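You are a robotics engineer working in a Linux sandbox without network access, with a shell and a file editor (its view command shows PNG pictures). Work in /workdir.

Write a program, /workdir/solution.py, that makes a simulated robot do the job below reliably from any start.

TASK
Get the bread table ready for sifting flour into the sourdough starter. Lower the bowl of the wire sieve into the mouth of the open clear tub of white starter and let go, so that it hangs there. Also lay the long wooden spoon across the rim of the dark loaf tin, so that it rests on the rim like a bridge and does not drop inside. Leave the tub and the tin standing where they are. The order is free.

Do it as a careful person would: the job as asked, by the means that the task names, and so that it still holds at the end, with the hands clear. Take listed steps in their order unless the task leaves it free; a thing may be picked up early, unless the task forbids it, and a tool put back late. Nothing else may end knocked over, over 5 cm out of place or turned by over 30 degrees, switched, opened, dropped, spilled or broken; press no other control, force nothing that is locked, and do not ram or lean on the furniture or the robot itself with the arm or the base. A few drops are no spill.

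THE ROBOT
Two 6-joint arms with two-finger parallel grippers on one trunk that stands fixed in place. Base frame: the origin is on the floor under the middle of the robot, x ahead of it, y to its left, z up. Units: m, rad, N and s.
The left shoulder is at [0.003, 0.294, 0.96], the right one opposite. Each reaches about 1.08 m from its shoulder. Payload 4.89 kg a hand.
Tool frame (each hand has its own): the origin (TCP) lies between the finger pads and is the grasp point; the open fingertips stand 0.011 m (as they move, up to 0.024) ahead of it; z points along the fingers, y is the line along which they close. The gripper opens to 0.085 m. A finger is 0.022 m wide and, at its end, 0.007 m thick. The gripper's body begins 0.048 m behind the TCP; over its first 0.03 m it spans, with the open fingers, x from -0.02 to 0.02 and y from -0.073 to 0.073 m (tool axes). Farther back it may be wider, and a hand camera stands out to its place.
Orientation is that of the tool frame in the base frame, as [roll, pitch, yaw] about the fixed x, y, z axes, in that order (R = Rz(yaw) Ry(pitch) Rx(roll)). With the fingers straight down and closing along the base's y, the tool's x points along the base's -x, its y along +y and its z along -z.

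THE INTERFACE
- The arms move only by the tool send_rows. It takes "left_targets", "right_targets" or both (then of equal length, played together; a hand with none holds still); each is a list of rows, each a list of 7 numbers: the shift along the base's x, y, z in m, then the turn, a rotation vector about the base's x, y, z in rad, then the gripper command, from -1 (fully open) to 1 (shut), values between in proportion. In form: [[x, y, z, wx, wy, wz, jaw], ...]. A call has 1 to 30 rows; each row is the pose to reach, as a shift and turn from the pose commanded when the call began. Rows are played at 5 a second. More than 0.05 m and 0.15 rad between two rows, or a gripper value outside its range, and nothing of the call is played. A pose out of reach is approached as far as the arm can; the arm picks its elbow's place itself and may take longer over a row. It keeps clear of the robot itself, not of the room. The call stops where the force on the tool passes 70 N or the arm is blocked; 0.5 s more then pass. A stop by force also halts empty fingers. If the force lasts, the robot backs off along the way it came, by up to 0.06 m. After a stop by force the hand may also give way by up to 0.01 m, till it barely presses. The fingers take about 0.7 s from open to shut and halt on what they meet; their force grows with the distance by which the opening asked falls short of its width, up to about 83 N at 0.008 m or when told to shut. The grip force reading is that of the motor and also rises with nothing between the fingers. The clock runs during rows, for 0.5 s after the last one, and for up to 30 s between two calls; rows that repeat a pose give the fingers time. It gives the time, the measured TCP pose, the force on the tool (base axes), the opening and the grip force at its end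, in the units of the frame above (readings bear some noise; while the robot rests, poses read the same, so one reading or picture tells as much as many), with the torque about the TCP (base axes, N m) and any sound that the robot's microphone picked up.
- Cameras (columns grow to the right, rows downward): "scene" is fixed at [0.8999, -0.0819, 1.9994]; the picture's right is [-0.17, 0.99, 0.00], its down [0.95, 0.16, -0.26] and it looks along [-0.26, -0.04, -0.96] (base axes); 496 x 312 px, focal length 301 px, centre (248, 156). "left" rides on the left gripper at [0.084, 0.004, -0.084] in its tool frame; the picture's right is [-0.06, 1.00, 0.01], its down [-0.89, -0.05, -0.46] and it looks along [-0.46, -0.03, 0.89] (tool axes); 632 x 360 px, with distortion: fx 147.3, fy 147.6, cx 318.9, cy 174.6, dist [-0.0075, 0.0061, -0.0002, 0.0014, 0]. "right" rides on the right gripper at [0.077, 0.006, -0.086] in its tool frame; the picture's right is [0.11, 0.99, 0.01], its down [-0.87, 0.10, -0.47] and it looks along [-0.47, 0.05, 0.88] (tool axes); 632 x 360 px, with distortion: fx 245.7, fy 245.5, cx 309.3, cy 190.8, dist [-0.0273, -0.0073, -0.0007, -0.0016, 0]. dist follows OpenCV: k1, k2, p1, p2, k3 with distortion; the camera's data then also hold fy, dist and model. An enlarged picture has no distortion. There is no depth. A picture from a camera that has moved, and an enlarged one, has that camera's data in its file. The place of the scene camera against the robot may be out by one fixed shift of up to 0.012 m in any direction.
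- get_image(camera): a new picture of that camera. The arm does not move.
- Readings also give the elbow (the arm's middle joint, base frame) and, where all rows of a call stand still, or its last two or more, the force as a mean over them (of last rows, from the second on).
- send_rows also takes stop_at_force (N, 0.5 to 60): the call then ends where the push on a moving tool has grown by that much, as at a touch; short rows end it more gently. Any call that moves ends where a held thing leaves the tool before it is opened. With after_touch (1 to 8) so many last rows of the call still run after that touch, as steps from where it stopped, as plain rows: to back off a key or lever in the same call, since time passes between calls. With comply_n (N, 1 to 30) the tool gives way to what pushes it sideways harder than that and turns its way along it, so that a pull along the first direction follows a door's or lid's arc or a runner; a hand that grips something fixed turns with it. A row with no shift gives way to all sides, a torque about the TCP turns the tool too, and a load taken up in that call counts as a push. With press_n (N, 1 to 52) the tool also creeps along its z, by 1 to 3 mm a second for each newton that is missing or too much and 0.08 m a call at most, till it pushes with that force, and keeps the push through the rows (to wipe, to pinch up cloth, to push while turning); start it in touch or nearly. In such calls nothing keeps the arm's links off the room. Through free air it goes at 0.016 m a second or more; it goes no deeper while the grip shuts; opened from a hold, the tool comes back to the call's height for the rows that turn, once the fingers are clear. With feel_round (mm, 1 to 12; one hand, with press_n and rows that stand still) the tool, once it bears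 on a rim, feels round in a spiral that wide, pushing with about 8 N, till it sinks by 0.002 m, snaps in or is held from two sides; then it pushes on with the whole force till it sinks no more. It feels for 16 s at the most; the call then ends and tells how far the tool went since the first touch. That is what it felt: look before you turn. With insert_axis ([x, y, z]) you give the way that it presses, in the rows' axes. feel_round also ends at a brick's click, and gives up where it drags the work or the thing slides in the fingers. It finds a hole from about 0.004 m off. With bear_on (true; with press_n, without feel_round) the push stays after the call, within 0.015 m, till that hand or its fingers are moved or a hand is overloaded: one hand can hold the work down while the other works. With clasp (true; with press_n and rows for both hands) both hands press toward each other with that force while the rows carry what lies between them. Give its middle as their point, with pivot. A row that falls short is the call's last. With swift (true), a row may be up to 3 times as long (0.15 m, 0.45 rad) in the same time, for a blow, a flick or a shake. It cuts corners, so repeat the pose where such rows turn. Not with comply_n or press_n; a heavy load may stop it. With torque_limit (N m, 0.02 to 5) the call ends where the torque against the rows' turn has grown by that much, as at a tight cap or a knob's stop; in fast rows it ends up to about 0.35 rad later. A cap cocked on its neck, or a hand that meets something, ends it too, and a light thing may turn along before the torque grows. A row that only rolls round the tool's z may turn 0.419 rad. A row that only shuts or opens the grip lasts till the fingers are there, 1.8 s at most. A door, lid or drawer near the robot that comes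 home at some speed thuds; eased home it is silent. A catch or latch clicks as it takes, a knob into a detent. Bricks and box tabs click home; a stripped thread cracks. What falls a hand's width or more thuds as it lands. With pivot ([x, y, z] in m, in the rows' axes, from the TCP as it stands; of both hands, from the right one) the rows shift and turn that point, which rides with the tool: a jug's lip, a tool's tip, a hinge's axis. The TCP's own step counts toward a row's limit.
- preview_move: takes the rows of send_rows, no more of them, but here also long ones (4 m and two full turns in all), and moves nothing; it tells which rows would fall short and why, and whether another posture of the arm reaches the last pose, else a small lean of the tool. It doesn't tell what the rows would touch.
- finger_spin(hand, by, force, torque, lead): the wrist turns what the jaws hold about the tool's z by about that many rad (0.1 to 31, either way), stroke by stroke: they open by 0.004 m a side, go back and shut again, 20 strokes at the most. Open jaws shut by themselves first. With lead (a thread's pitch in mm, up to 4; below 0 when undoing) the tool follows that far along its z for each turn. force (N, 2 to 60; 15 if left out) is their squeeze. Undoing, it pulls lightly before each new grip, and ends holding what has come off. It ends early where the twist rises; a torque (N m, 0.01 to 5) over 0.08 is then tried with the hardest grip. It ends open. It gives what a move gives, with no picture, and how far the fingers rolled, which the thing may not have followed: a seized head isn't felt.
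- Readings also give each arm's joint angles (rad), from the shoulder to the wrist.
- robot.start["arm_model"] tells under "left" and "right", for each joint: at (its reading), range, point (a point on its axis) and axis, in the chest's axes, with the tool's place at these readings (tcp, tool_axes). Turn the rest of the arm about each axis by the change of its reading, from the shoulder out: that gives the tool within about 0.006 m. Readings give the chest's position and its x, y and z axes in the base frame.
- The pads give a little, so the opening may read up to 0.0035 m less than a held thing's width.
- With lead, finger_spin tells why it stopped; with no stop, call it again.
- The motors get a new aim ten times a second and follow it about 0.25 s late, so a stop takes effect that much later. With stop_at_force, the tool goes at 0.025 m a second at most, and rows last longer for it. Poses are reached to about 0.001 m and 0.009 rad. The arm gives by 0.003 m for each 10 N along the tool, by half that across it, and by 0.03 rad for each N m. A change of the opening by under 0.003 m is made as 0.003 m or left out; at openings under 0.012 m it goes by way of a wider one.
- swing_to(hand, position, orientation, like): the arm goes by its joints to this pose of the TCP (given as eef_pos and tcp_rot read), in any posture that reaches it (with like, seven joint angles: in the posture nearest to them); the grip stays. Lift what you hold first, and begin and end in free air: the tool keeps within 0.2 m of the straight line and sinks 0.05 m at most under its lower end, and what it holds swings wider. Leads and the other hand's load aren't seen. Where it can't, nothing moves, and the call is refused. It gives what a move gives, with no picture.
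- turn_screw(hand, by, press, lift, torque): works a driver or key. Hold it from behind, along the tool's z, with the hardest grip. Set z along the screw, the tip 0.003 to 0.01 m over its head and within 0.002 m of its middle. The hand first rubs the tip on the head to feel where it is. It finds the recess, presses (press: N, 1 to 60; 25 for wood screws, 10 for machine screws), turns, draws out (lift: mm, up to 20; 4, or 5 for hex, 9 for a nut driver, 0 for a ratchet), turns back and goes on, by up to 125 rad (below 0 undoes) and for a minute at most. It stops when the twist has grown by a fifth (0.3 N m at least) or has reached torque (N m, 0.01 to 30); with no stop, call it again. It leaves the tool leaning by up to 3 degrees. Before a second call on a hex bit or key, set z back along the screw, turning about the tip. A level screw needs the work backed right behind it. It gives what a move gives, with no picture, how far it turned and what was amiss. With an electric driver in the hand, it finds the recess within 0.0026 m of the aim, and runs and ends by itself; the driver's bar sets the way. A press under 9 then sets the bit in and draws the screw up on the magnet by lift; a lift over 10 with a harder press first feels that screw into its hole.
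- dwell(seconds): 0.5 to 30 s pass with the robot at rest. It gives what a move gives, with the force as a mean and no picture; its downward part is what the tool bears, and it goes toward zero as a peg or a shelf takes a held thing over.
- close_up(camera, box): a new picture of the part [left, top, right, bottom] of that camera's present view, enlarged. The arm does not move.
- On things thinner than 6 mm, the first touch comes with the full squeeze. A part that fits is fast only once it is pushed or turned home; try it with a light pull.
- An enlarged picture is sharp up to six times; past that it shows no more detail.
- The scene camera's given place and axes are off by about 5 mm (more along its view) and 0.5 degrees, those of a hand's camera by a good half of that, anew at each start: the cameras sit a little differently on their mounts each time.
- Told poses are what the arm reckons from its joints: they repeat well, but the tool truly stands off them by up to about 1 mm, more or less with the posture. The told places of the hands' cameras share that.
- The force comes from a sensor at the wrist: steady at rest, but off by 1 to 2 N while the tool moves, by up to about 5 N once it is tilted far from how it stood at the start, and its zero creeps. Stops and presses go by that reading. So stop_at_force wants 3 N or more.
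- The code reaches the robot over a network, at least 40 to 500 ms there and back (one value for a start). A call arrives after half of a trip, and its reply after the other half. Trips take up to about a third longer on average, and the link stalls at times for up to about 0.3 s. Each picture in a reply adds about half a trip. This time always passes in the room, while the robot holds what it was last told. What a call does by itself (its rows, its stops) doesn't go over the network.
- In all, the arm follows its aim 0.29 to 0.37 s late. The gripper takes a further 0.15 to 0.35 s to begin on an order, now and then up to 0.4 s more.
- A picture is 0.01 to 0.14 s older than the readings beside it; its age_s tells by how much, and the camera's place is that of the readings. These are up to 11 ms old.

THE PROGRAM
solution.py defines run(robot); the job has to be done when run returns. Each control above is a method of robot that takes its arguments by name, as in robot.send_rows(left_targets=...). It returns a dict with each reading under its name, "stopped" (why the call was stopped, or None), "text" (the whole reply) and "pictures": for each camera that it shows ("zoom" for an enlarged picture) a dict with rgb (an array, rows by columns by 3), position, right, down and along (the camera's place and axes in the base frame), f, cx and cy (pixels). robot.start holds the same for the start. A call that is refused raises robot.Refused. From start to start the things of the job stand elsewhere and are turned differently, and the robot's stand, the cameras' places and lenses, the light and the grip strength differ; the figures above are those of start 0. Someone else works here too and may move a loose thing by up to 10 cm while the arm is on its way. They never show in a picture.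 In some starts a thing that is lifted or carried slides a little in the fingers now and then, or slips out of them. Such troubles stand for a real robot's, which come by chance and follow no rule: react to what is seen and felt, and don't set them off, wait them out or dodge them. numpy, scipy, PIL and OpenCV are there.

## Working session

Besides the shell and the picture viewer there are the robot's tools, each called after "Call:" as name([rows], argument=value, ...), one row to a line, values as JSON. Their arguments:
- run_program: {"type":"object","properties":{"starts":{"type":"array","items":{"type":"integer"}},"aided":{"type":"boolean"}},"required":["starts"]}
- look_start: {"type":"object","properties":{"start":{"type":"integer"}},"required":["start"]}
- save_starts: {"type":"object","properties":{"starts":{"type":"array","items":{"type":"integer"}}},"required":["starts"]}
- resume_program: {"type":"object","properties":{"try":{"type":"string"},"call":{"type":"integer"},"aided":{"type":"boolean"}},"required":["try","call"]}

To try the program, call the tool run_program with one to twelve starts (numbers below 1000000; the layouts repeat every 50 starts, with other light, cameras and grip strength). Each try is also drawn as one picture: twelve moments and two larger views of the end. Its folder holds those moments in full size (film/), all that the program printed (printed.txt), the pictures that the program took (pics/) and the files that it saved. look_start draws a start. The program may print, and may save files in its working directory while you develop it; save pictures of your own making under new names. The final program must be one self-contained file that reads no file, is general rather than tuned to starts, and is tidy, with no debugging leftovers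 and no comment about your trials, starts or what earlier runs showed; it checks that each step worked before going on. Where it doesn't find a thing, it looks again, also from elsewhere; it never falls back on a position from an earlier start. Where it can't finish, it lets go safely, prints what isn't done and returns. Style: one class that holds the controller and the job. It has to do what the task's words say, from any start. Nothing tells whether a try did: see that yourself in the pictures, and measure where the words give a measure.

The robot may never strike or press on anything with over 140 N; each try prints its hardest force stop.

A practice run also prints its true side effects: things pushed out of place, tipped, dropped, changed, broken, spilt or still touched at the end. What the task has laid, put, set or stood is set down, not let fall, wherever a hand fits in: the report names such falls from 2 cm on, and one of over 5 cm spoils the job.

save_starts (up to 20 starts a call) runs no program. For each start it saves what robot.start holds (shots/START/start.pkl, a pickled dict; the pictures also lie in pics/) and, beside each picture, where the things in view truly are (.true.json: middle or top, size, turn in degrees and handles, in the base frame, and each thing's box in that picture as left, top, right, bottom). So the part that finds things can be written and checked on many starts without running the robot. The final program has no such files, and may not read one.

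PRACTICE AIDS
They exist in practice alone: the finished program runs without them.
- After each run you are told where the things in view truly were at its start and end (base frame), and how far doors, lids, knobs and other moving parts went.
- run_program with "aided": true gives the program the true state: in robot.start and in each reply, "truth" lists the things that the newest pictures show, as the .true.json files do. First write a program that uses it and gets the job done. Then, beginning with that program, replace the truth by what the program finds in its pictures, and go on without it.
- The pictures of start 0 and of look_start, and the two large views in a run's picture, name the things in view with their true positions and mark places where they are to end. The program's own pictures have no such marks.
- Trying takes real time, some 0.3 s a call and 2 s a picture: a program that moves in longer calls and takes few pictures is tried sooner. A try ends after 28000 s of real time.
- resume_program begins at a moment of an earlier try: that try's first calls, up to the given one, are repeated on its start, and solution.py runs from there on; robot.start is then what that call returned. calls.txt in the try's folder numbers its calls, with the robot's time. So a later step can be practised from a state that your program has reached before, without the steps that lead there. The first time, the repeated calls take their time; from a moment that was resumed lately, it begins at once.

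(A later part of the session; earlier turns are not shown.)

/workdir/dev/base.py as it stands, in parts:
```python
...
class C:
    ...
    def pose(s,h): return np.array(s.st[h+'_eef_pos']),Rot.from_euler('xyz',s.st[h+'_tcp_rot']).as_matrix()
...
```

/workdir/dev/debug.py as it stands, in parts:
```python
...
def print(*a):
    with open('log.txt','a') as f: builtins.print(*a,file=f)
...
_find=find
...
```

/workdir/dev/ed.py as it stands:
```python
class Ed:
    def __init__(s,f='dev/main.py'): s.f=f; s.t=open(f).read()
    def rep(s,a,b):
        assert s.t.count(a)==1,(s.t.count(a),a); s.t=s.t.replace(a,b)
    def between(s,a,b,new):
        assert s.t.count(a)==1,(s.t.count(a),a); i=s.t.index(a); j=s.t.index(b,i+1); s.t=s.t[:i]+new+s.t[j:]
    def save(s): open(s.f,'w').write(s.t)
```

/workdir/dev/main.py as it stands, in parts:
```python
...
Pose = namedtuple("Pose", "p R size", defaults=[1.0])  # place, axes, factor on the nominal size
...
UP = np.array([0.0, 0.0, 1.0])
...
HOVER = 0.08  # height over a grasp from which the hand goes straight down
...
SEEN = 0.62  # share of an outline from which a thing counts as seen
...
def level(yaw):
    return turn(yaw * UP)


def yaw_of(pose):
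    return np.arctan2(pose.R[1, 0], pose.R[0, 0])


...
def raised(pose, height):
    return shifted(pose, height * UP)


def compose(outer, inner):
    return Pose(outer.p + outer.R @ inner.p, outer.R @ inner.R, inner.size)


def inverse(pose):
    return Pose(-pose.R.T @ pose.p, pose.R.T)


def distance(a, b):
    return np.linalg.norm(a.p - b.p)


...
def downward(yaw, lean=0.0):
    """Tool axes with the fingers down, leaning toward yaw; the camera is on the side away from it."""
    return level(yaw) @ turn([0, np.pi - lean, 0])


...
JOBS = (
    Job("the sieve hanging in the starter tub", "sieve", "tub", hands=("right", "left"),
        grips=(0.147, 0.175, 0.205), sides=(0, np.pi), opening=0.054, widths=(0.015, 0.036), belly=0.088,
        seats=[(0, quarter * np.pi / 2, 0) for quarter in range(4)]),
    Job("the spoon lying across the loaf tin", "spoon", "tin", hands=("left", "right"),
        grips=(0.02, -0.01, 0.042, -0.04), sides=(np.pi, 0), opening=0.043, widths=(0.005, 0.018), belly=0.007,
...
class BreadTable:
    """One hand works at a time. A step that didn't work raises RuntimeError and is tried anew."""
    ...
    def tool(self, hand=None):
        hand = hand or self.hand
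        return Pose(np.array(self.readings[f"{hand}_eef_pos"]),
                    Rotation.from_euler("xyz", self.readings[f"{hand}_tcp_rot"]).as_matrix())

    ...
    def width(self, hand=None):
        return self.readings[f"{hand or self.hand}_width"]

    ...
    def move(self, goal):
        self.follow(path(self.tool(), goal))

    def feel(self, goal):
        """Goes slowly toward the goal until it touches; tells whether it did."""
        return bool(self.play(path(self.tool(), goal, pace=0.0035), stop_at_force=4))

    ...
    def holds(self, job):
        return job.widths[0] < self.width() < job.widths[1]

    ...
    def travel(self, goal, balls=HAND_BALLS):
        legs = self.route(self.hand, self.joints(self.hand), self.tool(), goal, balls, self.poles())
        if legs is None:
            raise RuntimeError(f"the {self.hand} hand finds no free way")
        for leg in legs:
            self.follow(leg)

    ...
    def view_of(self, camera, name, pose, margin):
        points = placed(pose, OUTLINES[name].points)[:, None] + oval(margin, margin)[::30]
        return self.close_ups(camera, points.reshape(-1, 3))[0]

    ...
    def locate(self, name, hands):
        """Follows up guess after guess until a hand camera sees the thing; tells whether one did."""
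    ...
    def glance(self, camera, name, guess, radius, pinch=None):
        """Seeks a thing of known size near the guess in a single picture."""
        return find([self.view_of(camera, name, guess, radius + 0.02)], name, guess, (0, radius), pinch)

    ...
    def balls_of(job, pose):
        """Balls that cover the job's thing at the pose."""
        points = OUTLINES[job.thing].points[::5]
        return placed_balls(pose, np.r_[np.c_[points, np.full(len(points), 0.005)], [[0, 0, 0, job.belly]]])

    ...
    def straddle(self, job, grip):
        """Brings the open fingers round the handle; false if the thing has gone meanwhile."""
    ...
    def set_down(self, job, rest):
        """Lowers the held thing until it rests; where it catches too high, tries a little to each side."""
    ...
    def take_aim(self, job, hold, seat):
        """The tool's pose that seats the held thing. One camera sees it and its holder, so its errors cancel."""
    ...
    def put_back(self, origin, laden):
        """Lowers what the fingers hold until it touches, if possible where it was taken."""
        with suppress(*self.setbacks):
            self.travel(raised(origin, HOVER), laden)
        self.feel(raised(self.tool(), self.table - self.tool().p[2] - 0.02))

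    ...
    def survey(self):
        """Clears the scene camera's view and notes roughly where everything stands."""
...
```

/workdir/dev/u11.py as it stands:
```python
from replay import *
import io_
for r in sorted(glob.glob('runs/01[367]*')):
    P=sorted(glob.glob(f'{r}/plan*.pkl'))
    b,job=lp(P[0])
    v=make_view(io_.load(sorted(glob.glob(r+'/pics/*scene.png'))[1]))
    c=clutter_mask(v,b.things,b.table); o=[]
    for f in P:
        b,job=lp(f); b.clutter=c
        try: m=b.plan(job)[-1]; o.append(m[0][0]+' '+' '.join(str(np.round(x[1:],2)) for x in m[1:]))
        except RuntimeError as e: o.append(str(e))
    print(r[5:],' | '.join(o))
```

View /workdir/dev/o.jpg

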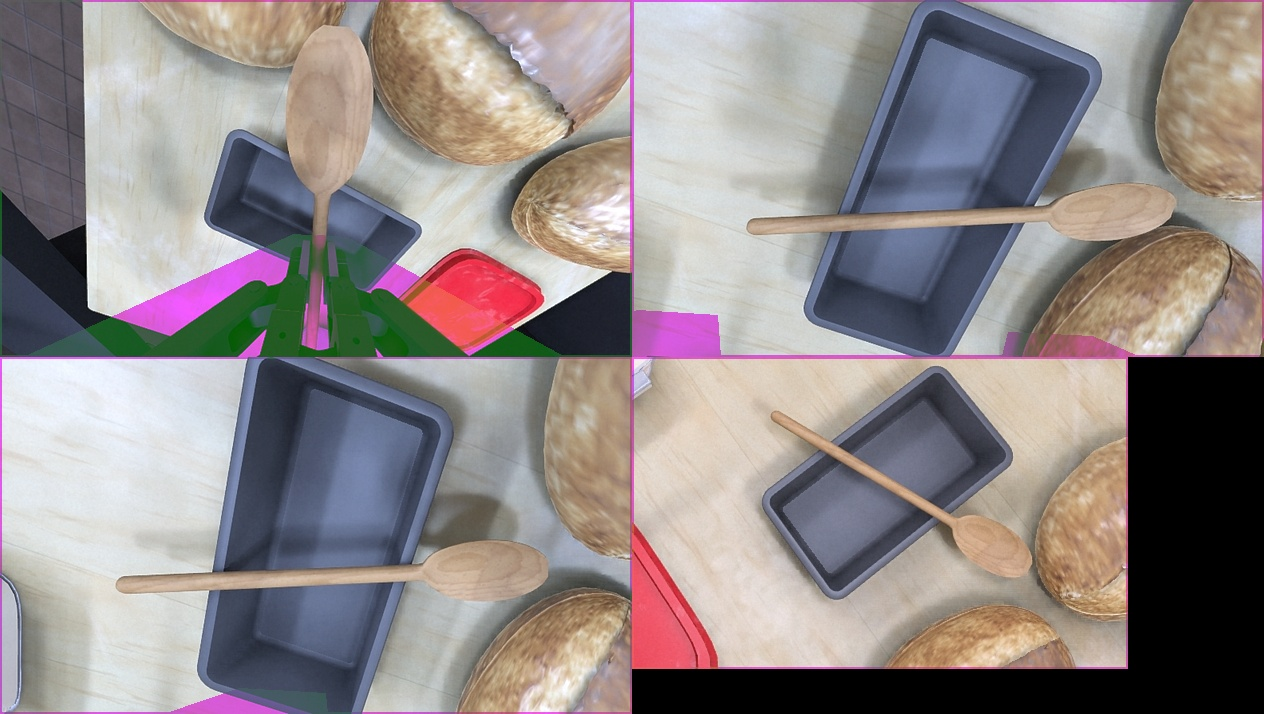

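Call:
run_program(starts=[128,129,130,131,132,133,134,135,136,137,138,139], aided=true)

```text
start 128: the program ran to its end; ended at 138 s after 83 calls; force stops 0; side effects: none; picture: runs/020_start128/film.png
truly, at the start (base frame, m): sieve middle [0.563, 0.012, 0.836], turned -131.0 degrees; starter tub middle [0.704, -0.194, 0.883], turned 146.0 degrees; wooden spoon middle [0.456, 0.173, 0.8], turned 23.0 degrees; loaf tin middle [0.785, 0.04, 0.824], turned -131.0 degrees
truly, at the end (base frame, m): sieve middle [0.67, -0.245, 0.952], turned -125.0 degrees; starter tub middle [0.704, -0.194, 0.883], turned 146.0 degrees; wooden spoon middle [0.785, 0.038, 0.862], turned -41.0 degrees; loaf tin middle [0.785, 0.04, 0.824], turned -131.0 degrees
truly, parts that move: can opener crank turns from 0 (shut) to 360 (open) degrees: 0 at the start, 0 to 0 on the way, 0 at the end; can opener post slides from 0 (shut) to 186 (open) mm: -0 at the start, -0 to -0 on the way, -0 at the end
Done: the sieve hanging in the starter tub. | Done: the spoon lying across the loaf tin. | END calls 83 clock 137.3 cpu 7 |

start 129: the program ran to its end; ended at 130 s after 81 calls; force stops 0; side effects: none; picture: runs/020_start129/film.png
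truly, at the start (base frame, m): sieve middle [0.451, 0.0, 0.96], turned -136.0 degrees; starter tub middle [0.65, -0.23, 1.014], turned -160.0 degrees; wooden spoon middle [0.384, 0.2, 0.919], turned -134.0 degrees; loaf tin middle [0.81, 0.026, 0.946], turned -135.0 degrees
truly, at the end (base frame, m): sieve middle [0.586, -0.256, 1.092], turned -160.0 degrees; starter tub middle [0.65, -0.23, 1.014], turned -160.0 degrees; wooden spoon middle [0.811, 0.023, 0.987], turned -46.0 degrees; loaf tin middle [0.81, 0.026, 0.946], turned -135.0 degrees
truly, parts that move: can opener crank turns from 0 (shut) to 360 (open) degrees: 0 at the start, 0 to 0 on the way, 0 at the end; can opener post slides from 0 (shut) to 211 (open) mm: -0 at the start, -0 to -0 on the way, -0 at the end
Done: the sieve hanging in the starter tub. | Done: the spoon lying across the loaf tin. | END calls 81 clock 129.3 cpu 8 |

start 130: the program ran to its end; ended at 134 s after 84 calls; force stops 0; side effects: none; picture: runs/020_start130/film.png
truly, at the start (base frame, m): sieve middle [0.453, 0.006, 0.956], turned -128.0 degrees; starter tub middle [0.635, -0.252, 1.009], turned 139.0 degrees; wooden spoon middle [0.417, 0.216, 0.916], turned 55.0 degrees; loaf tin middle [0.804, 0.033, 0.947], turned -120.0 degrees
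truly, at the end (base frame, m): sieve middle [0.584, -0.207, 1.087], turned 139.0 degrees; starter tub middle [0.635, -0.252, 1.009], turned 139.0 degrees; wooden spoon middle [0.802, 0.035, 0.993], turned 150.0 degrees; loaf tin middle [0.804, 0.033, 0.947], turned -120.0 degrees
truly, parts that move: can opener crank turns from 0 (shut) to 360 (open) degrees: 0 at the start, 0 to 0 on the way, 0 at the end; can opener post slides from 0 (shut) to 210 (open) mm: -0 at the start, -0 to -0 on the way, -0 at the end
Done: the sieve hanging in the starter tub. | Done: the spoon lying across the loaf tin. | END calls 84 clock 133.8 cpu 7 |

start 131: the program ran to its end; ended at 156 s after 82 calls; force stops 0; side effects: none; picture: runs/020_start131/film.png
truly, at the start (base frame, m): sieve middle [0.509, 0.022, 0.948], turned -133.0 degrees; starter tub middle [0.627, -0.257, 1.001], turned 49.0 degrees; wooden spoon middle [0.353, 0.16, 0.907], turned 50.0 degrees; loaf tin middle [0.807, 0.032, 0.935], turned 53.0 degrees
truly, at the end (base frame, m): sieve middle [0.576, -0.213, 1.079], turned 139.0 degrees; starter tub middle [0.627, -0.257, 1.001], turned 49.0 degrees; wooden spoon middle [0.806, 0.034, 0.978], turned 143.0 degrees; loaf tin middle [0.807, 0.032, 0.935], turned 53.0 degrees
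truly, parts that move: can opener crank turns from 0 (shut) to 360 (open) degrees: 0 at the start, 0 to 0 on the way, 0 at the end; can opener post slides from 0 (shut) to 210 (open) mm: -0 at the start, -0 to -0 on the way, -0 at the end
Done: the sieve hanging in the starter tub. | Done: the spoon lying across the loaf tin. | END calls 82 clock 154.6 cpu 7 |

start 132: the program ran to its end; ended at 134 s after 80 calls; force stops 0; side effects: none; picture: runs/020_start132/film.png
truly, at the start (base frame, m): sieve middle [0.573, 0.062, 0.858], turned -129.0 degrees; starter tub middle [0.688, -0.205, 0.907], turned 139.0 degrees; wooden spoon middle [0.392, 0.107, 0.821], turned 55.0 degrees; loaf tin middle [0.8, 0.098, 0.845], turned -129.0 degrees
truly, at the end (base frame, m): sieve middle [0.646, -0.253, 0.977], turned -130.0 degrees; starter tub middle [0.688, -0.205, 0.907], turned 139.0 degrees; wooden spoon middle [0.799, 0.1, 0.882], turned 140.0 degrees; loaf tin middle [0.8, 0.098, 0.845], turned -129.0 degrees
truly, parts that move: can opener crank turns from 0 (shut) to 360 (open) degrees: 0 at the start, 0 to 0 on the way, 0 at the end; can opener post slides from 0 (shut) to 191 (open) mm: -0 at the start, -0 to -0 on the way, -0 at the end
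Done: the sieve hanging in the starter tub. | Done: the spoon lying across the loaf tin. | END calls 80 clock 133.2 cpu 6 |

start 133: the program ran to its end; ended at 121 s after 80 calls; force stops 0; side effects: none; picture: runs/020_start133/film.png
truly, at the start (base frame, m): sieve middle [0.544, -0.1, 0.84], turned 40.0 degrees; starter tub middle [0.648, -0.342, 0.887], turned 130.0 degrees; wooden spoon middle [0.546, 0.153, 0.805], turned -140.0 degrees; loaf tin middle [0.787, -0.114, 0.831], turned -141.0 degrees; can opener crank middle [0.689, -0.615, 0.922], turned to 0.0 degrees (shut 0.0, open 360.0)
truly, at the end (base frame, m): sieve middle [0.609, -0.296, 0.955], turned 130.0 degrees; starter tub middle [0.648, -0.342, 0.887], turned 130.0 degrees; wooden spoon middle [0.788, -0.117, 0.871], turned -52.0 degrees; loaf tin middle [0.787, -0.114, 0.831], turned -141.0 degrees
truly, parts that move: can opener crank turns from 0 (shut) to 360 (open) degrees: 0 at the start, 0 to 0 on the way, 0 at the end; can opener post slides from 0 (shut) to 184 (open) mm: -0 at the start, -0 to -0 on the way, -0 at the end
Done: the sieve hanging in the starter tub. | Done: the spoon lying across the loaf tin. | END calls 80 clock 121.0 cpu 8 |

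start 134: the program ran to its end; ended at 227 s after 124 calls; force stops 0; side effects: none; picture: runs/020_start134/film.png
truly, at the start (base frame, m): sieve middle [0.588, -0.091, 0.961], turned -137.0 degrees; starter tub middle [0.66, -0.366, 1.015], turned 107.0 degrees; wooden spoon middle [0.48, 0.127, 0.921], turned 51.0 degrees; loaf tin middle [0.842, -0.085, 0.952], turned -137.0 degrees
truly, at the end (base frame, m): sieve middle [0.685, -0.444, 1.093], turned -71.0 degrees; starter tub middle [0.662, -0.377, 1.015], turned 108.0 degrees; wooden spoon middle [0.841, -0.084, 0.999], turned 132.0 degrees; loaf tin middle [0.842, -0.085, 0.952], turned -137.0 degrees
truly, parts that move: can opener crank turns from 0 (shut) to 360 (open) degrees: 0 at the start, 0 to 0 on the way, 0 at the end; can opener post slides from 0 (shut) to 211 (open) mm: -0 at the start, -0 to -0 on the way, -0 at the end
Setback: the sieve slipped out of the fingers | Done: the sieve hanging in the starter tub. | Done: the spoon lying across the loaf tin. | END calls 124 clock 226.6 cpu 34 |

start 135: the program ran to its end; ended at 135 s after 80 calls; force stops 0; side effects: none; picture: runs/020_start135/film.png
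truly, at the start (base frame, m): sieve middle [0.515, 0.049, 0.972], turned -128.0 degrees; starter tub middle [0.667, -0.278, 1.026], turned 141.0 degrees; wooden spoon middle [0.343, 0.11, 0.931], turned -124.0 degrees; loaf tin middle [0.77, 0.013, 0.958], turned -130.0 degrees; sugar pourer middle [0.57, 0.333, 0.998], turned 173.0 degrees
truly, at the end (base frame, m): sieve middle [0.624, -0.333, 1.105], turned -128.0 degrees; starter tub middle [0.667, -0.278, 1.026], turned 141.0 degrees; wooden spoon middle [0.77, 0.014, 1.001], turned 140.0 degrees; loaf tin middle [0.77, 0.013, 0.958], turned -130.0 degrees; sugar pourer middle [0.57, 0.333, 0.998], turned 173.0 degrees
truly, parts that move: can opener crank turns from 0 (shut) to 360 (open) degrees: 0 at the start, 0 to 0 on the way, 0 at the end; can opener post slides from 0 (shut) to 213 (open) mm: -0 at the start, -0 to -0 on the way, -0 at the end
Done: the sieve hanging in the starter tub. | Done: the spoon lying across the loaf tin. | END calls 80 clock 134.3 cpu 7 |

start 136: the program ran to its end; ended at 153 s after 97 calls; force stops 0; side effects: none; picture: runs/020_start136/film.png
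truly, at the start (base frame, m): sieve middle [0.602, 0.02, 0.853], turned -128.0 degrees; starter tub middle [0.704, -0.222, 0.901], turned -50.0 degrees; wooden spoon middle [0.475, 0.166, 0.817], turned -148.0 degrees; loaf tin middle [0.825, 0.06, 0.844], turned -128.0 degrees
truly, at the end (base frame, m): sieve middle [0.657, -0.264, 0.97], turned -140.0 degrees; starter tub middle [0.704, -0.222, 0.901], turned -50.0 degrees; wooden spoon middle [0.823, 0.063, 0.883], turned 142.0 degrees; loaf tin middle [0.825, 0.06, 0.844], turned -128.0 degrees
truly, parts that move: can opener crank turns from 0 (shut) to 360 (open) degrees: 0 at the start, 0 to 0 on the way, 0 at the end; can opener post slides from 0 (shut) to 188 (open) mm: -0 at the start, -0 to -0 on the way, -0 at the end
Done: the sieve hanging in the starter tub. | Done: the spoon lying across the loaf tin. | END calls 97 clock 152.4 cpu 8 |

start 137: the program ran to its end; ended at 113 s after 79 calls; force stops 0; side effects: none; picture: runs/020_start137/film.png
truly, at the start (base frame, m): sieve middle [0.477, 0.008, 0.966], turned -141.0 degrees; starter tub middle [0.609, -0.318, 1.02], turned -75.0 degrees; wooden spoon middle [0.339, 0.101, 0.924], turned 43.0 degrees; loaf tin middle [0.734, -0.003, 0.952], turned -141.0 degrees; lid middle [0.601, 0.289, 1.009], turned 102.0 degrees
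truly, at the end (base frame, m): sieve middle [0.543, -0.339, 1.099], turned -166.0 degrees; starter tub middle [0.609, -0.318, 1.02], turned -75.0 degrees; wooden spoon middle [0.734, 0.0, 0.995], turned 129.0 degrees; loaf tin middle [0.734, -0.003, 0.952], turned -141.0 degrees; lid middle [0.601, 0.289, 1.009], turned 102.0 degrees
truly, parts that move: can opener crank turns from 0 (shut) to 360 (open) degrees: 0 at the start, 0 to 0 on the way, 0 at the end; can opener post slides from 0 (shut) to 213 (open) mm: -0 at the start, -0 to -0 on the way, -0 at the end
Done: the sieve hanging in the starter tub. | Done: the spoon lying across the loaf tin. | END calls 79 clock 112.7 cpu 7 |

start 138: the program ran to its end; ended at 132 s after 80 calls; force stops 0; side effects: none; picture: runs/020_start138/film.png
truly, at the start (base frame, m): sieve middle [0.526, 0.164, 0.845], turned 52.0 degrees; starter tub middle [0.58, -0.129, 0.891], turned 141.0 degrees; wooden spoon middle [0.408, 0.205, 0.809], turned -132.0 degrees; loaf tin middle [0.742, 0.095, 0.835], turned -112.0 degrees
truly, at the end (base frame, m): sieve middle [0.629, -0.165, 0.96], turned -39.0 degrees; starter tub middle [0.58, -0.129, 0.891], turned 141.0 degrees; wooden spoon middle [0.741, 0.096, 0.875], turned 157.0 degrees; loaf tin middle [0.742, 0.095, 0.835], turned -112.0 degrees
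truly, parts that move: can opener crank turns from 0 (shut) to 360 (open) degrees: 0 at the start, 0 to 0 on the way, 0 at the end; can opener post slides from 0 (shut) to 184 (open) mm: -0 at the start, -0 to -0 on the way, -0 at the end
Done: the sieve hanging in the starter tub. | Done: the spoon lying across the loaf tin. | END calls 80 clock 131.6 cpu 6 |

start 139: the program ran to its end; ended at 150 s after 96 calls; force stops 0; side effects: none; picture: runs/020_start139/film.png
truly, at the start (base frame, m): sieve middle [0.518, 0.03, 0.866], turned -138.0 degrees; starter tub middle [0.604, -0.188, 0.914], turned -64.0 degrees; wooden spoon middle [0.451, 0.155, 0.829], turned 38.0 degrees; loaf tin middle [0.748, 0.03, 0.857], turned -138.0 degrees
truly, at the end (base frame, m): sieve middle [0.546, -0.216, 0.985], turned -154.0 degrees; starter tub middle [0.604, -0.188, 0.914], turned -64.0 degrees; wooden spoon middle [0.751, 0.029, 0.9], turned -49.0 degrees; loaf tin middle [0.748, 0.03, 0.857], turned -138.0 degrees
truly, parts that move: can opener crank turns from 0 (shut) to 360 (open) degrees: 0 at the start, 0 to 0 on the way, 0 at the end; can opener post slides from 0 (shut) to 191 (open) mm: -0 at the start, -0 to -0 on the way, -0 at the end
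Done: the sieve hanging in the starter tub. | Done: the spoon lying across the loaf tin. | END calls 96 clock 149.2 cpu 17 |
```

```bash
cd /workdir && head -36 runs/020_start134/log.txt | cut -c1-140; sed -n 26,40p runs/020_start134/calls.txt; ls runs/020_start134/film; echo; grep -v "share [01].[90]" runs/020_start139/log.txt | cut -c1-140
```

```text
[11] survey table 0.910 err -2 sieve 16 tub 13 spoon 18 tin 15 (4s)
[15] measure right tub share 0.95 p [ 0.661 -0.365  1.114] rpy [  0   0 -74] size 1.02 ERR [ 1  1 -4] -0% (0s)
[19] measure right sieve share 0.97 p [ 0.637 -0.045  0.993] rpy [  -1    6 -137] size 1.03 ERR [ 1  2 -6] 1% (0s)
[19] plan right along[0.147] side[0] lean[0] seat[0.    4.712] (0s)
[23] grip 0.054 -> 0.0544 0.1 (0s)
[24] glance right sieve share 0.98 p [ 0.637 -0.047  0.989] rpy [  -4    5 -137] size 1.03 ERR [  1  -1 -10] 1% (0s)
[26] feel False short 0 F [0.6, -0.2, 0.6] (0s)
[27] glance right sieve share 0.93 p [ 0.637 -0.047  0.994] rpy [  -2    8 -138] size 1.03 ERR [ 1 -1 -5] 1% (0s)
[28] grip 0 -> 0.0272 28.6 (0s)
[28] route right 48 [8, 8, 1] top 0.270
[32] grip 0 -> 0.0048 26.8 (0s)
[32] route right 48 [1, 8, 6] top 0.270
[36] feel True short 165 F [-0.2, 0.3, -2.5] (0s)
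[37] grip 0.054 -> 0.054 0.0 (0s)
Setback: the sieve slipped out of the fingers
[43] measure right tub share 0.95 p [ 0.663 -0.376  1.114] rpy [  0   0 -72] size 1.02 ERR [ 1  1 -4] -0% (0s)
[47] measure right sieve share 0.25 p [0.613 0.043 1.066] rpy [  -6   12 -127] size 0.96 ERR [154  44 127] -6% (13s)
[58] measure right sieve share 0.99 p [ 0.457 -0.012  1.001] rpy [  4  21 -84] size 1.03 ERR [ -3 -11  62] 0% (0s)
[58] plan right along[0.147] side[0] lean[0.2] seat[0. 0.] (0s)
[61] grip 0.054 -> 0.054 0.1 (0s)
[62] glance right sieve share 1.00 p [ 0.457 -0.013  1.002] rpy [  5  21 -84] size 1.03 ERR [ -2 -11  62] 0% (0s)
[64] feel False short -0 F [-0.3, 0.5, 0.4] (0s)
[65] glance right sieve share 0.99 p [ 0.457 -0.013  0.997] rpy [  6  20 -84] size 1.03 ERR [ -2 -12  58] 0% (0s)
[66] grip 0 -> 0.0272 28.9 (0s)
[66] route right 48 [8, 13, 1] top 0.270
[70] glance right tub share 0.87 p [ 0.663 -0.378  1.114] rpy [  0   0 -72] size 1.02 ERR [ 1 -1 -4] -0% (0s)
[71] glance right sieve share 0.93 p [ 0.666 -0.386  1.198] rpy [ -1 -25 -71] size 1.03 ERR [-1  8 46] 0% (0s)
[74] feel True short 27 F [-0.5, 0.3, 0.9] (0s)
[75] grip 0.054 -> 0.0544 0.0 (0s)
[81] measure right sieve share 0.96 p [ 0.664 -0.378  1.117] rpy [  1   0 -72] size 1.03 ERR [0 4 8] 0% (11s)
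[85] measure right sieve share 0.96 p [ 0.664 -0.378  1.117] rpy [  0   0 -71] size 1.03 ERR [0 4 8] 0% (0s)
[91] measure left tin share 1.00 p [ 0.843 -0.088  0.994] rpy [   0    0 -137] size 1.13 ERR [ 1 -3  3] -0% (0s)
[97] measure left spoon share 0.98 p [0.481 0.122 0.919] rpy [ 0  0 51] size 1.14 ERR [ 1 -5 -1] 1% (0s)
[97] plan left along[0.02] side[3.142] lean[0.4] seat[ 0.    -1.571] (1s)
[101] grip 0.043 -> 0.0436 0.1 (0s)
[102] glance left spoon share 1.00 p [0.475 0.124 0.92 ] rpy [ 0  1 51] size 1.14 ERR [-5 -3  0] 1% (0s)
26 40.7 s send_rows
27 40.9 s close_up
28 42.5 s send_rows
29 45.0 s send_rows
30 47.5 s send_rows
31 48.6 s send_rows
32 49.7 s send_rows
33 50.8 s send_rows
34 53.3 s send_rows
35 55.3 s send_rows
36 56.8 s send_rows
37 58.4 s send_rows
38 59.7 s send_rows
39 61.2 s send_rows
40 66.2 s send_rows
00_0s.png
01_6s.png
02_31s.png
03_41s.png
04_58s.png
05_71s.png
06_105s.png
07_122s.png
08_158s.png
09_178s.png
10_212s.png
11_227s.png

[11] survey table 0.820 err -2 sieve 11 tub 18 spoon 11 tin 13 (4s)
[19] plan right along[0.147] side[3.142] lean[0] seat[0.    4.712] (0s)
[22] grip 0.054 -> 0.054 0.2 (0s)
[23] glance right sieve share 0.40 p [0.574 0.088 0.9  ] rpy [  -2    7 -142] size 0.94 ERR [-24 -37  51] 1% (0s)
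[24] grip 0.054 -> 0.054 0.0 (0s)
[34] plan right along[0.147] side[3.142] lean[0] seat[0.    4.712] (0s)
[37] grip 0.054 -> 0.054 0.1 (0s)
[40] feel False short -1 F [-0.3, 0.1, 0.3] (0s)
[42] grip 0 -> 0.0245 23.9 (0s)
[42] route right 48 [8, 9, 1] top 0.270
[46] glance right tub share 0.75 p [ 0.602 -0.188  1.008] rpy [  0   0 -63] size 0.93 ERR [-2  0  1] 0% (0s)
[50] feel True short 26 F [-0.6, -0.5, -1.8] (0s)
[51] grip 0.054 -> 0.054 0.0 (0s)
[57] measure right sieve share 0.86 p [ 0.6   -0.188  1.01 ] rpy [   0    0 -153] size 0.93 ERR [ 1  2 11] 0% (9s)
[67] plan left along[0.02] side[3.142] lean[0] seat[0.    1.571] (1s)
[71] grip 0.043 -> 0.0432 0.0 (0s)
[74] feel True short 16 F [-0.1, 0.5, 1.2] (0s)
[77] grip 0 -> 0.0112 23.2 (0s)
[77] route left 27 [8, 37, 4] top 0.270
[85] feel True short 27 F [0.2, 0.1, 0.5] (0s)
[86] grip 0.043 -> 0.0432 0.1 (0s)
Done: the sieve hanging in the starter tub.
Done: the spoon lying across the loaf tin.
END calls 96 clock 149.2 cpu 17
```

View /workdir/runs/020_start134/film.png

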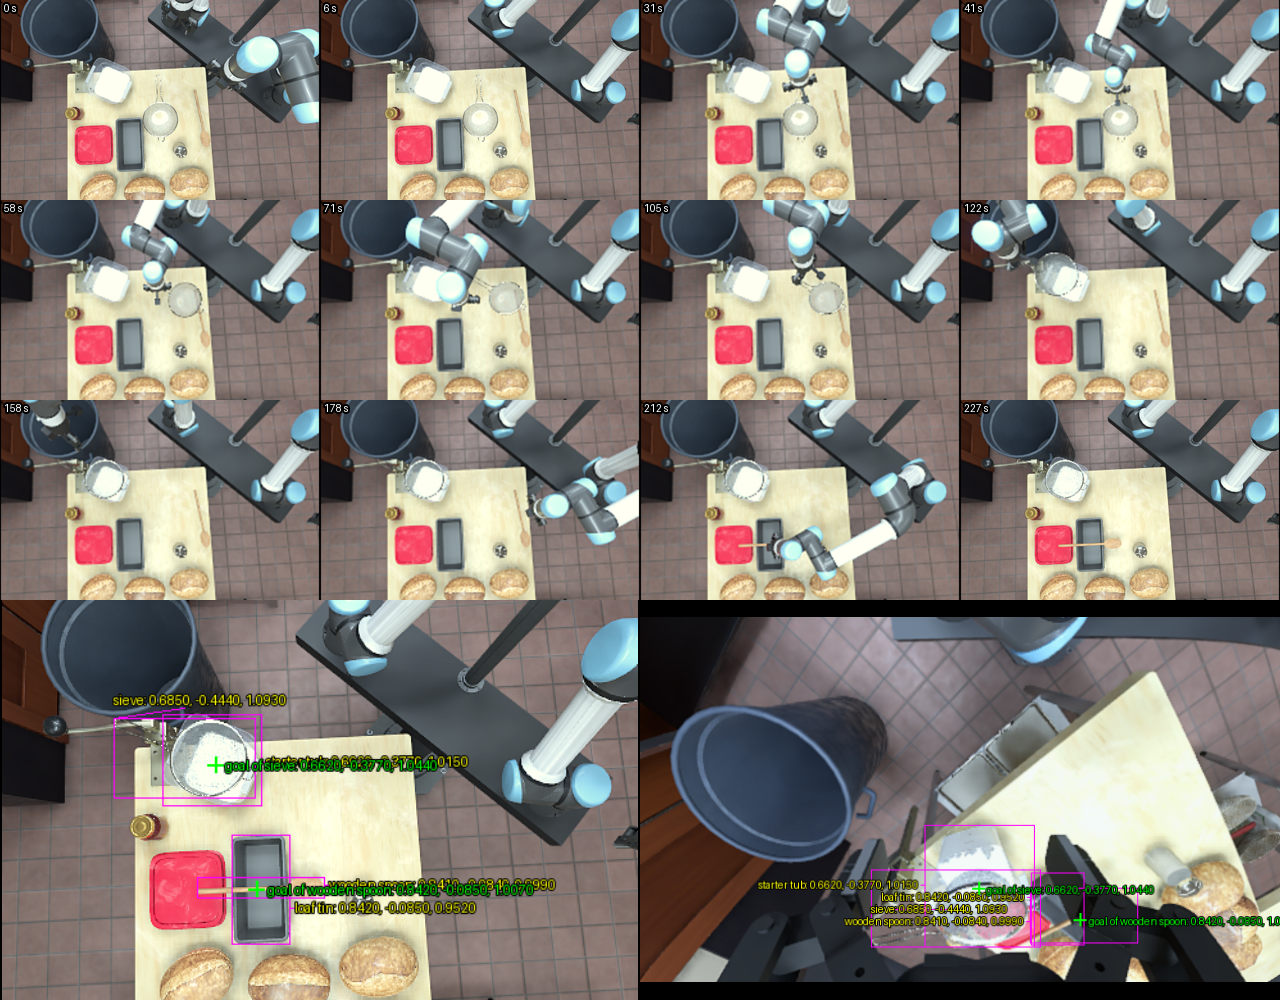

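```bash
cd /workdir && cat > dev/exp.py <<'E'

# ---- dev only: droop experiment
VARS=[(.147,0,.002),(.147,0,-.008),(.147,.5,.002),(.147,-.5,.002),(.136,0,.002),(.131,0,.002),(.112,0,.002),(.147,0,.002)]
def experiment(self):
    job=JOBS[0]; self.survey(); self.locate('tub',job.hands); self.sure=.8
    for along,lean,dz in VARS:
        self.locate('sieve',job.hands); thing=self.things['sieve']
        grip=Pose(np.array([along*thing.size,0,dz]),downward(0,lean))
        try:
            if not self.straddle(job,grip): print('gone'); self.move(raised(self.tool(),.06)); continue
        except RuntimeError as e: print(along,lean,e); continue
        self.grip(0); origin=self.tool(); thing=self.things['sieve']; hold=compose(inverse(origin),thing); w=self.width()
        self.move(compose(Pose(thing.p+.07*UP,level(yaw_of(thing))),inverse(hold))); o=[]
        for i in range(3):
            m=_find([self.view_of(self.hand,'sieve',compose(self.tool(),hold),.05)],'sieve',compose(self.tool(),hold),(0,.025),inverse(hold).p[0]/hold.size)
            e=Rotation.from_matrix(m.pose.R).as_euler('xyz',degrees=True); hold=compose(inverse(self.tool()),m.pose)
            r=self.robot.dwell(seconds=2); o.append(f'{m.share:.2f} r{e[0]:.0f} p{e[1]:.0f}')
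        print(along,lean,dz,'p0',round(-57*thing.R[2,0]),'w',w,o,'at',(1000*inverse(hold).p).round(),'F',r[self.hand+'_force'],'T',r[self.hand+'_wrist_torque'])
        self.move(raised(origin,.02)); self.feel(origin); self.grip(job.opening); self.move(raised(self.tool(),.06))
BreadTable.run=experiment
E
cat dev/main.py dev/debug.py dev/exp.py > solution.py
```

```text
(no output)
```

Call:
run_program(starts=[134], aided=true)

```text
start 134: the program ran to its end; ended at 386 s after 221 calls; force stops 0; side effects: none; picture: runs/021_start134/film.png
truly, at the start (base frame, m): sieve middle [0.588, -0.091, 0.961], turned -137.0 degrees; starter tub middle [0.66, -0.366, 1.015], turned 107.0 degrees; wooden spoon middle [0.48, 0.127, 0.921], turned 51.0 degrees; loaf tin middle [0.842, -0.085, 0.952], turned -137.0 degrees
truly, at the end (base frame, m): sieve middle [0.575, -0.121, 0.953], turned -139.0 degrees; starter tub middle [0.66, -0.366, 1.015], turned 107.0 degrees; wooden spoon middle [0.48, 0.127, 0.921], turned 51.0 degrees; loaf tin middle [0.842, -0.085, 0.952], turned -137.0 degrees; sugar pourer middle [0.695, 0.143, 0.979], turned 49.0 degrees
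truly, parts that move: can opener crank turns from 0 (shut) to 360 (open) degrees: 0 at the start, 0 to 0 on the way, 0 at the end
0.147 0 0.002 p0 8 w 0.0272 ['1.00 r-1 p-21', '0.98 r-2 p-20', '1.00 r-2 p-20'] at [154.  -1.   4.] F [-0.1, 0.2, -2.3] T [-0.18, 0.16, -0.01] | 0.147 0 -0.008 p0 7 w 0.0268 ['0.98 r-1 p-20', '1.00 r-1 p-21', '1.00 r-1 p-21'] at [150.  -1.  -5.] F [0.0, 0.1, -2.4] T [-0.16, 0.16, -0.01] | 0.147 0.5 0.002 p0 7 w 0.0272 ['0.88 r-6 p-19', '0.95 r-7 p-19', '0.94 r-8 p-19'] at [156.   2.   2.] F [-0.1, -0.5, -2.6] T [-0.09, 0.14, -0.06] | 0.147 -0.5 0.002 p0 7 w 0.0272 ['0.92 r0 p-21', '0.97 r0 p-21', '0.97 r0 p-21'] at [153.  -1.  -1.] F [-0.2, 0.4, -2.5] T [-0.23, 0.18, -0.03] | 0.136 0 0.002 p0 7 w 0.0268 ['0.94 r-0 p-5', '0.94 r-0 p-5', '0.96 r-0 p-5'] at [140.  -1.   4.] F [0.1, 0.0, -2.6] T [-0.15, 0.19, -0.04] | 0.131 0 0.002 p0 22 w 0.0272 ['0.98 r-1 p-5', '1.00 r-1 p-4', '1.00 r-1 p-4'] at [136.  -1.   4.] F [0.2, -0.3, -2.8] T [-0.09, 0.2, -0.05] | 0.112 0 0.002 p0 22 w 0.0272 ['0.96 r0 p-1', '0.94 r0 p-1', '0.93 r-0 p-1'] at [112.  -0.   6.] F [0.6, 0.1, -3.1] T [-0.14, 0.23, -0.01] | 0.147 0 0.002 p0 22 w 0.0272 ['1.00 r0 p-20', '0.98 r0 p-20', '1.00 r0 p-20'] at [153.  -1.   6.] F [0.6, 0.1, -3.0] T [-0.13, 0.25, -0.03] | END calls 221 clock 385.6 cpu 10 |
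```

```bash
cd /workdir && cat > dev/e8.py <<'E'
from ed import Ed
e=Ed()
e.between('    def take_aim(self, job, hold, seat):','    def put_back(','''    def seen_hold(self, job, hold):
        """The held thing's pose in the tool frame, as the hand's camera sees it now."""
        if not self.holds(job):
            raise RuntimeError(f"the {job.thing} has slipped")
        pinch = inverse(hold).p[0] / hold.size
        pose, share = self.glance(self.hand, job.thing, compose(self.tool(), hold), 0.025, pinch)
        if share < self.sure - 0.2:
            raise RuntimeError(f"the {job.thing} doesn't lie in the fingers as it should")
        return compose(inverse(self.tool()), pose)

    def seen_seat(self, job, seat):
        """The seat as seen by the camera that also sees the held thing, so that its errors cancel."""
        before = self.things[job.holder]
        pose, share = self.glance(self.hand, job.holder, before, 0.12)
        if share > SEEN:
            self.things[job.holder] = pose
        return compose(self.things[job.holder], compose(inverse(before), seat))

''')
e.between('''            self.travel(raised(compose(seat, inverse(hold)), job.belly + 0.055), laden)''','        except self.setbacks:\n            self.grip(0)','''            self.move(raised(origin, HOVER))
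            sagged = self.seen_hold(job, hold)
            laden = np.r_[laden, self.balls_of(job, sagged)]
            self.travel(raised(compose(seat, inverse(hold)), job.belly + 0.055 + distance(hold, sagged)), laden)
            hold = self.seen_hold(job, sagged)
            self.set_down(job, compose(self.seen_seat(job, seat), inverse(hold)))
''')
e.between('# hands, grips, sides:','# opening: of the fingers','''# hands, sides: the choices of hand and of its yaw on the handle, the better one first.
# grips: where the handle may be taken, as (x, cost); far from the weight, a thing sags in the fingers.
''')
e.rep('''hands=("right", "left"),
        grips=(0.147, 0.175, 0.205), sides=(0, np.pi), opening''','''hands=("right", "left"), sides=(0, np.pi),
        grips=((0.118, 0), (0.14, 2), (0.175, 5), (0.205, 8)), opening''')
e.rep('''hands=("left", "right"),
        grips=(0.02, -0.01, 0.042, -0.04), sides=(np.pi, 0), opening''','''hands=("left", "right"), sides=(np.pi, 0),
        grips=((0.02, 0), (0.042, 0.5), (-0.01, 0.8), (-0.04, 1.5)), opening''')
e.rep('hands grips sides opening','hands sides grips opening')
e.rep("for along, yaw, lean in product(job.grips","for (along, cost), yaw, lean in product(job.grips")
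e.rep("cost = 25 * abs(along - job.grips[0]) + 1.5","cost += 1.5")
e.rep("along * thing.size, 0, 0.002]","along * thing.size, 0, 0.004]")
e.save()
E
python dev/e8.py; cat dev/main.py dev/debug.py > solution.py; export OMP_NUM_THREADS=1; python dev/u11.py | grep -v "^[0-9_a-z]* r \[0.12\] \[0\] \[0\]"
```

```text
013_start66 r [0.12] [3.14] [0] [0.   3.14] | l [0.02] [3.14] [0] [0.   1.57]
013_start72 r [0.14] [0] [0] [0. 0.]
016_start74 l [0.04] [3.14] [0] [0.   1.57] | l [0.02] [3.14] [0] [0.   1.57]
016_start79 r [0.12] [3.14] [0] [0.   3.14] | l [0.02] [3.14] [-0.2] [0.   1.57] | l [0.02] [3.14] [-0.2] [0.   1.57]
017_start100 r [0.12] [0] [0.2] [0. 0.] | l [0.02] [3.14] [0.4] [ 0.   -1.57] | l [0.02] [3.14] [0.4] [ 0.   -1.57]
017_start87 r [0.12] [3.14] [0] [0.   1.57] | l [0.02] [3.14] [0] [ 0.   -1.57]
017_start89 r [0.12] [3.14] [0] [0.   1.57] | l [0.02] [3.14] [0] [0.   1.57]
```

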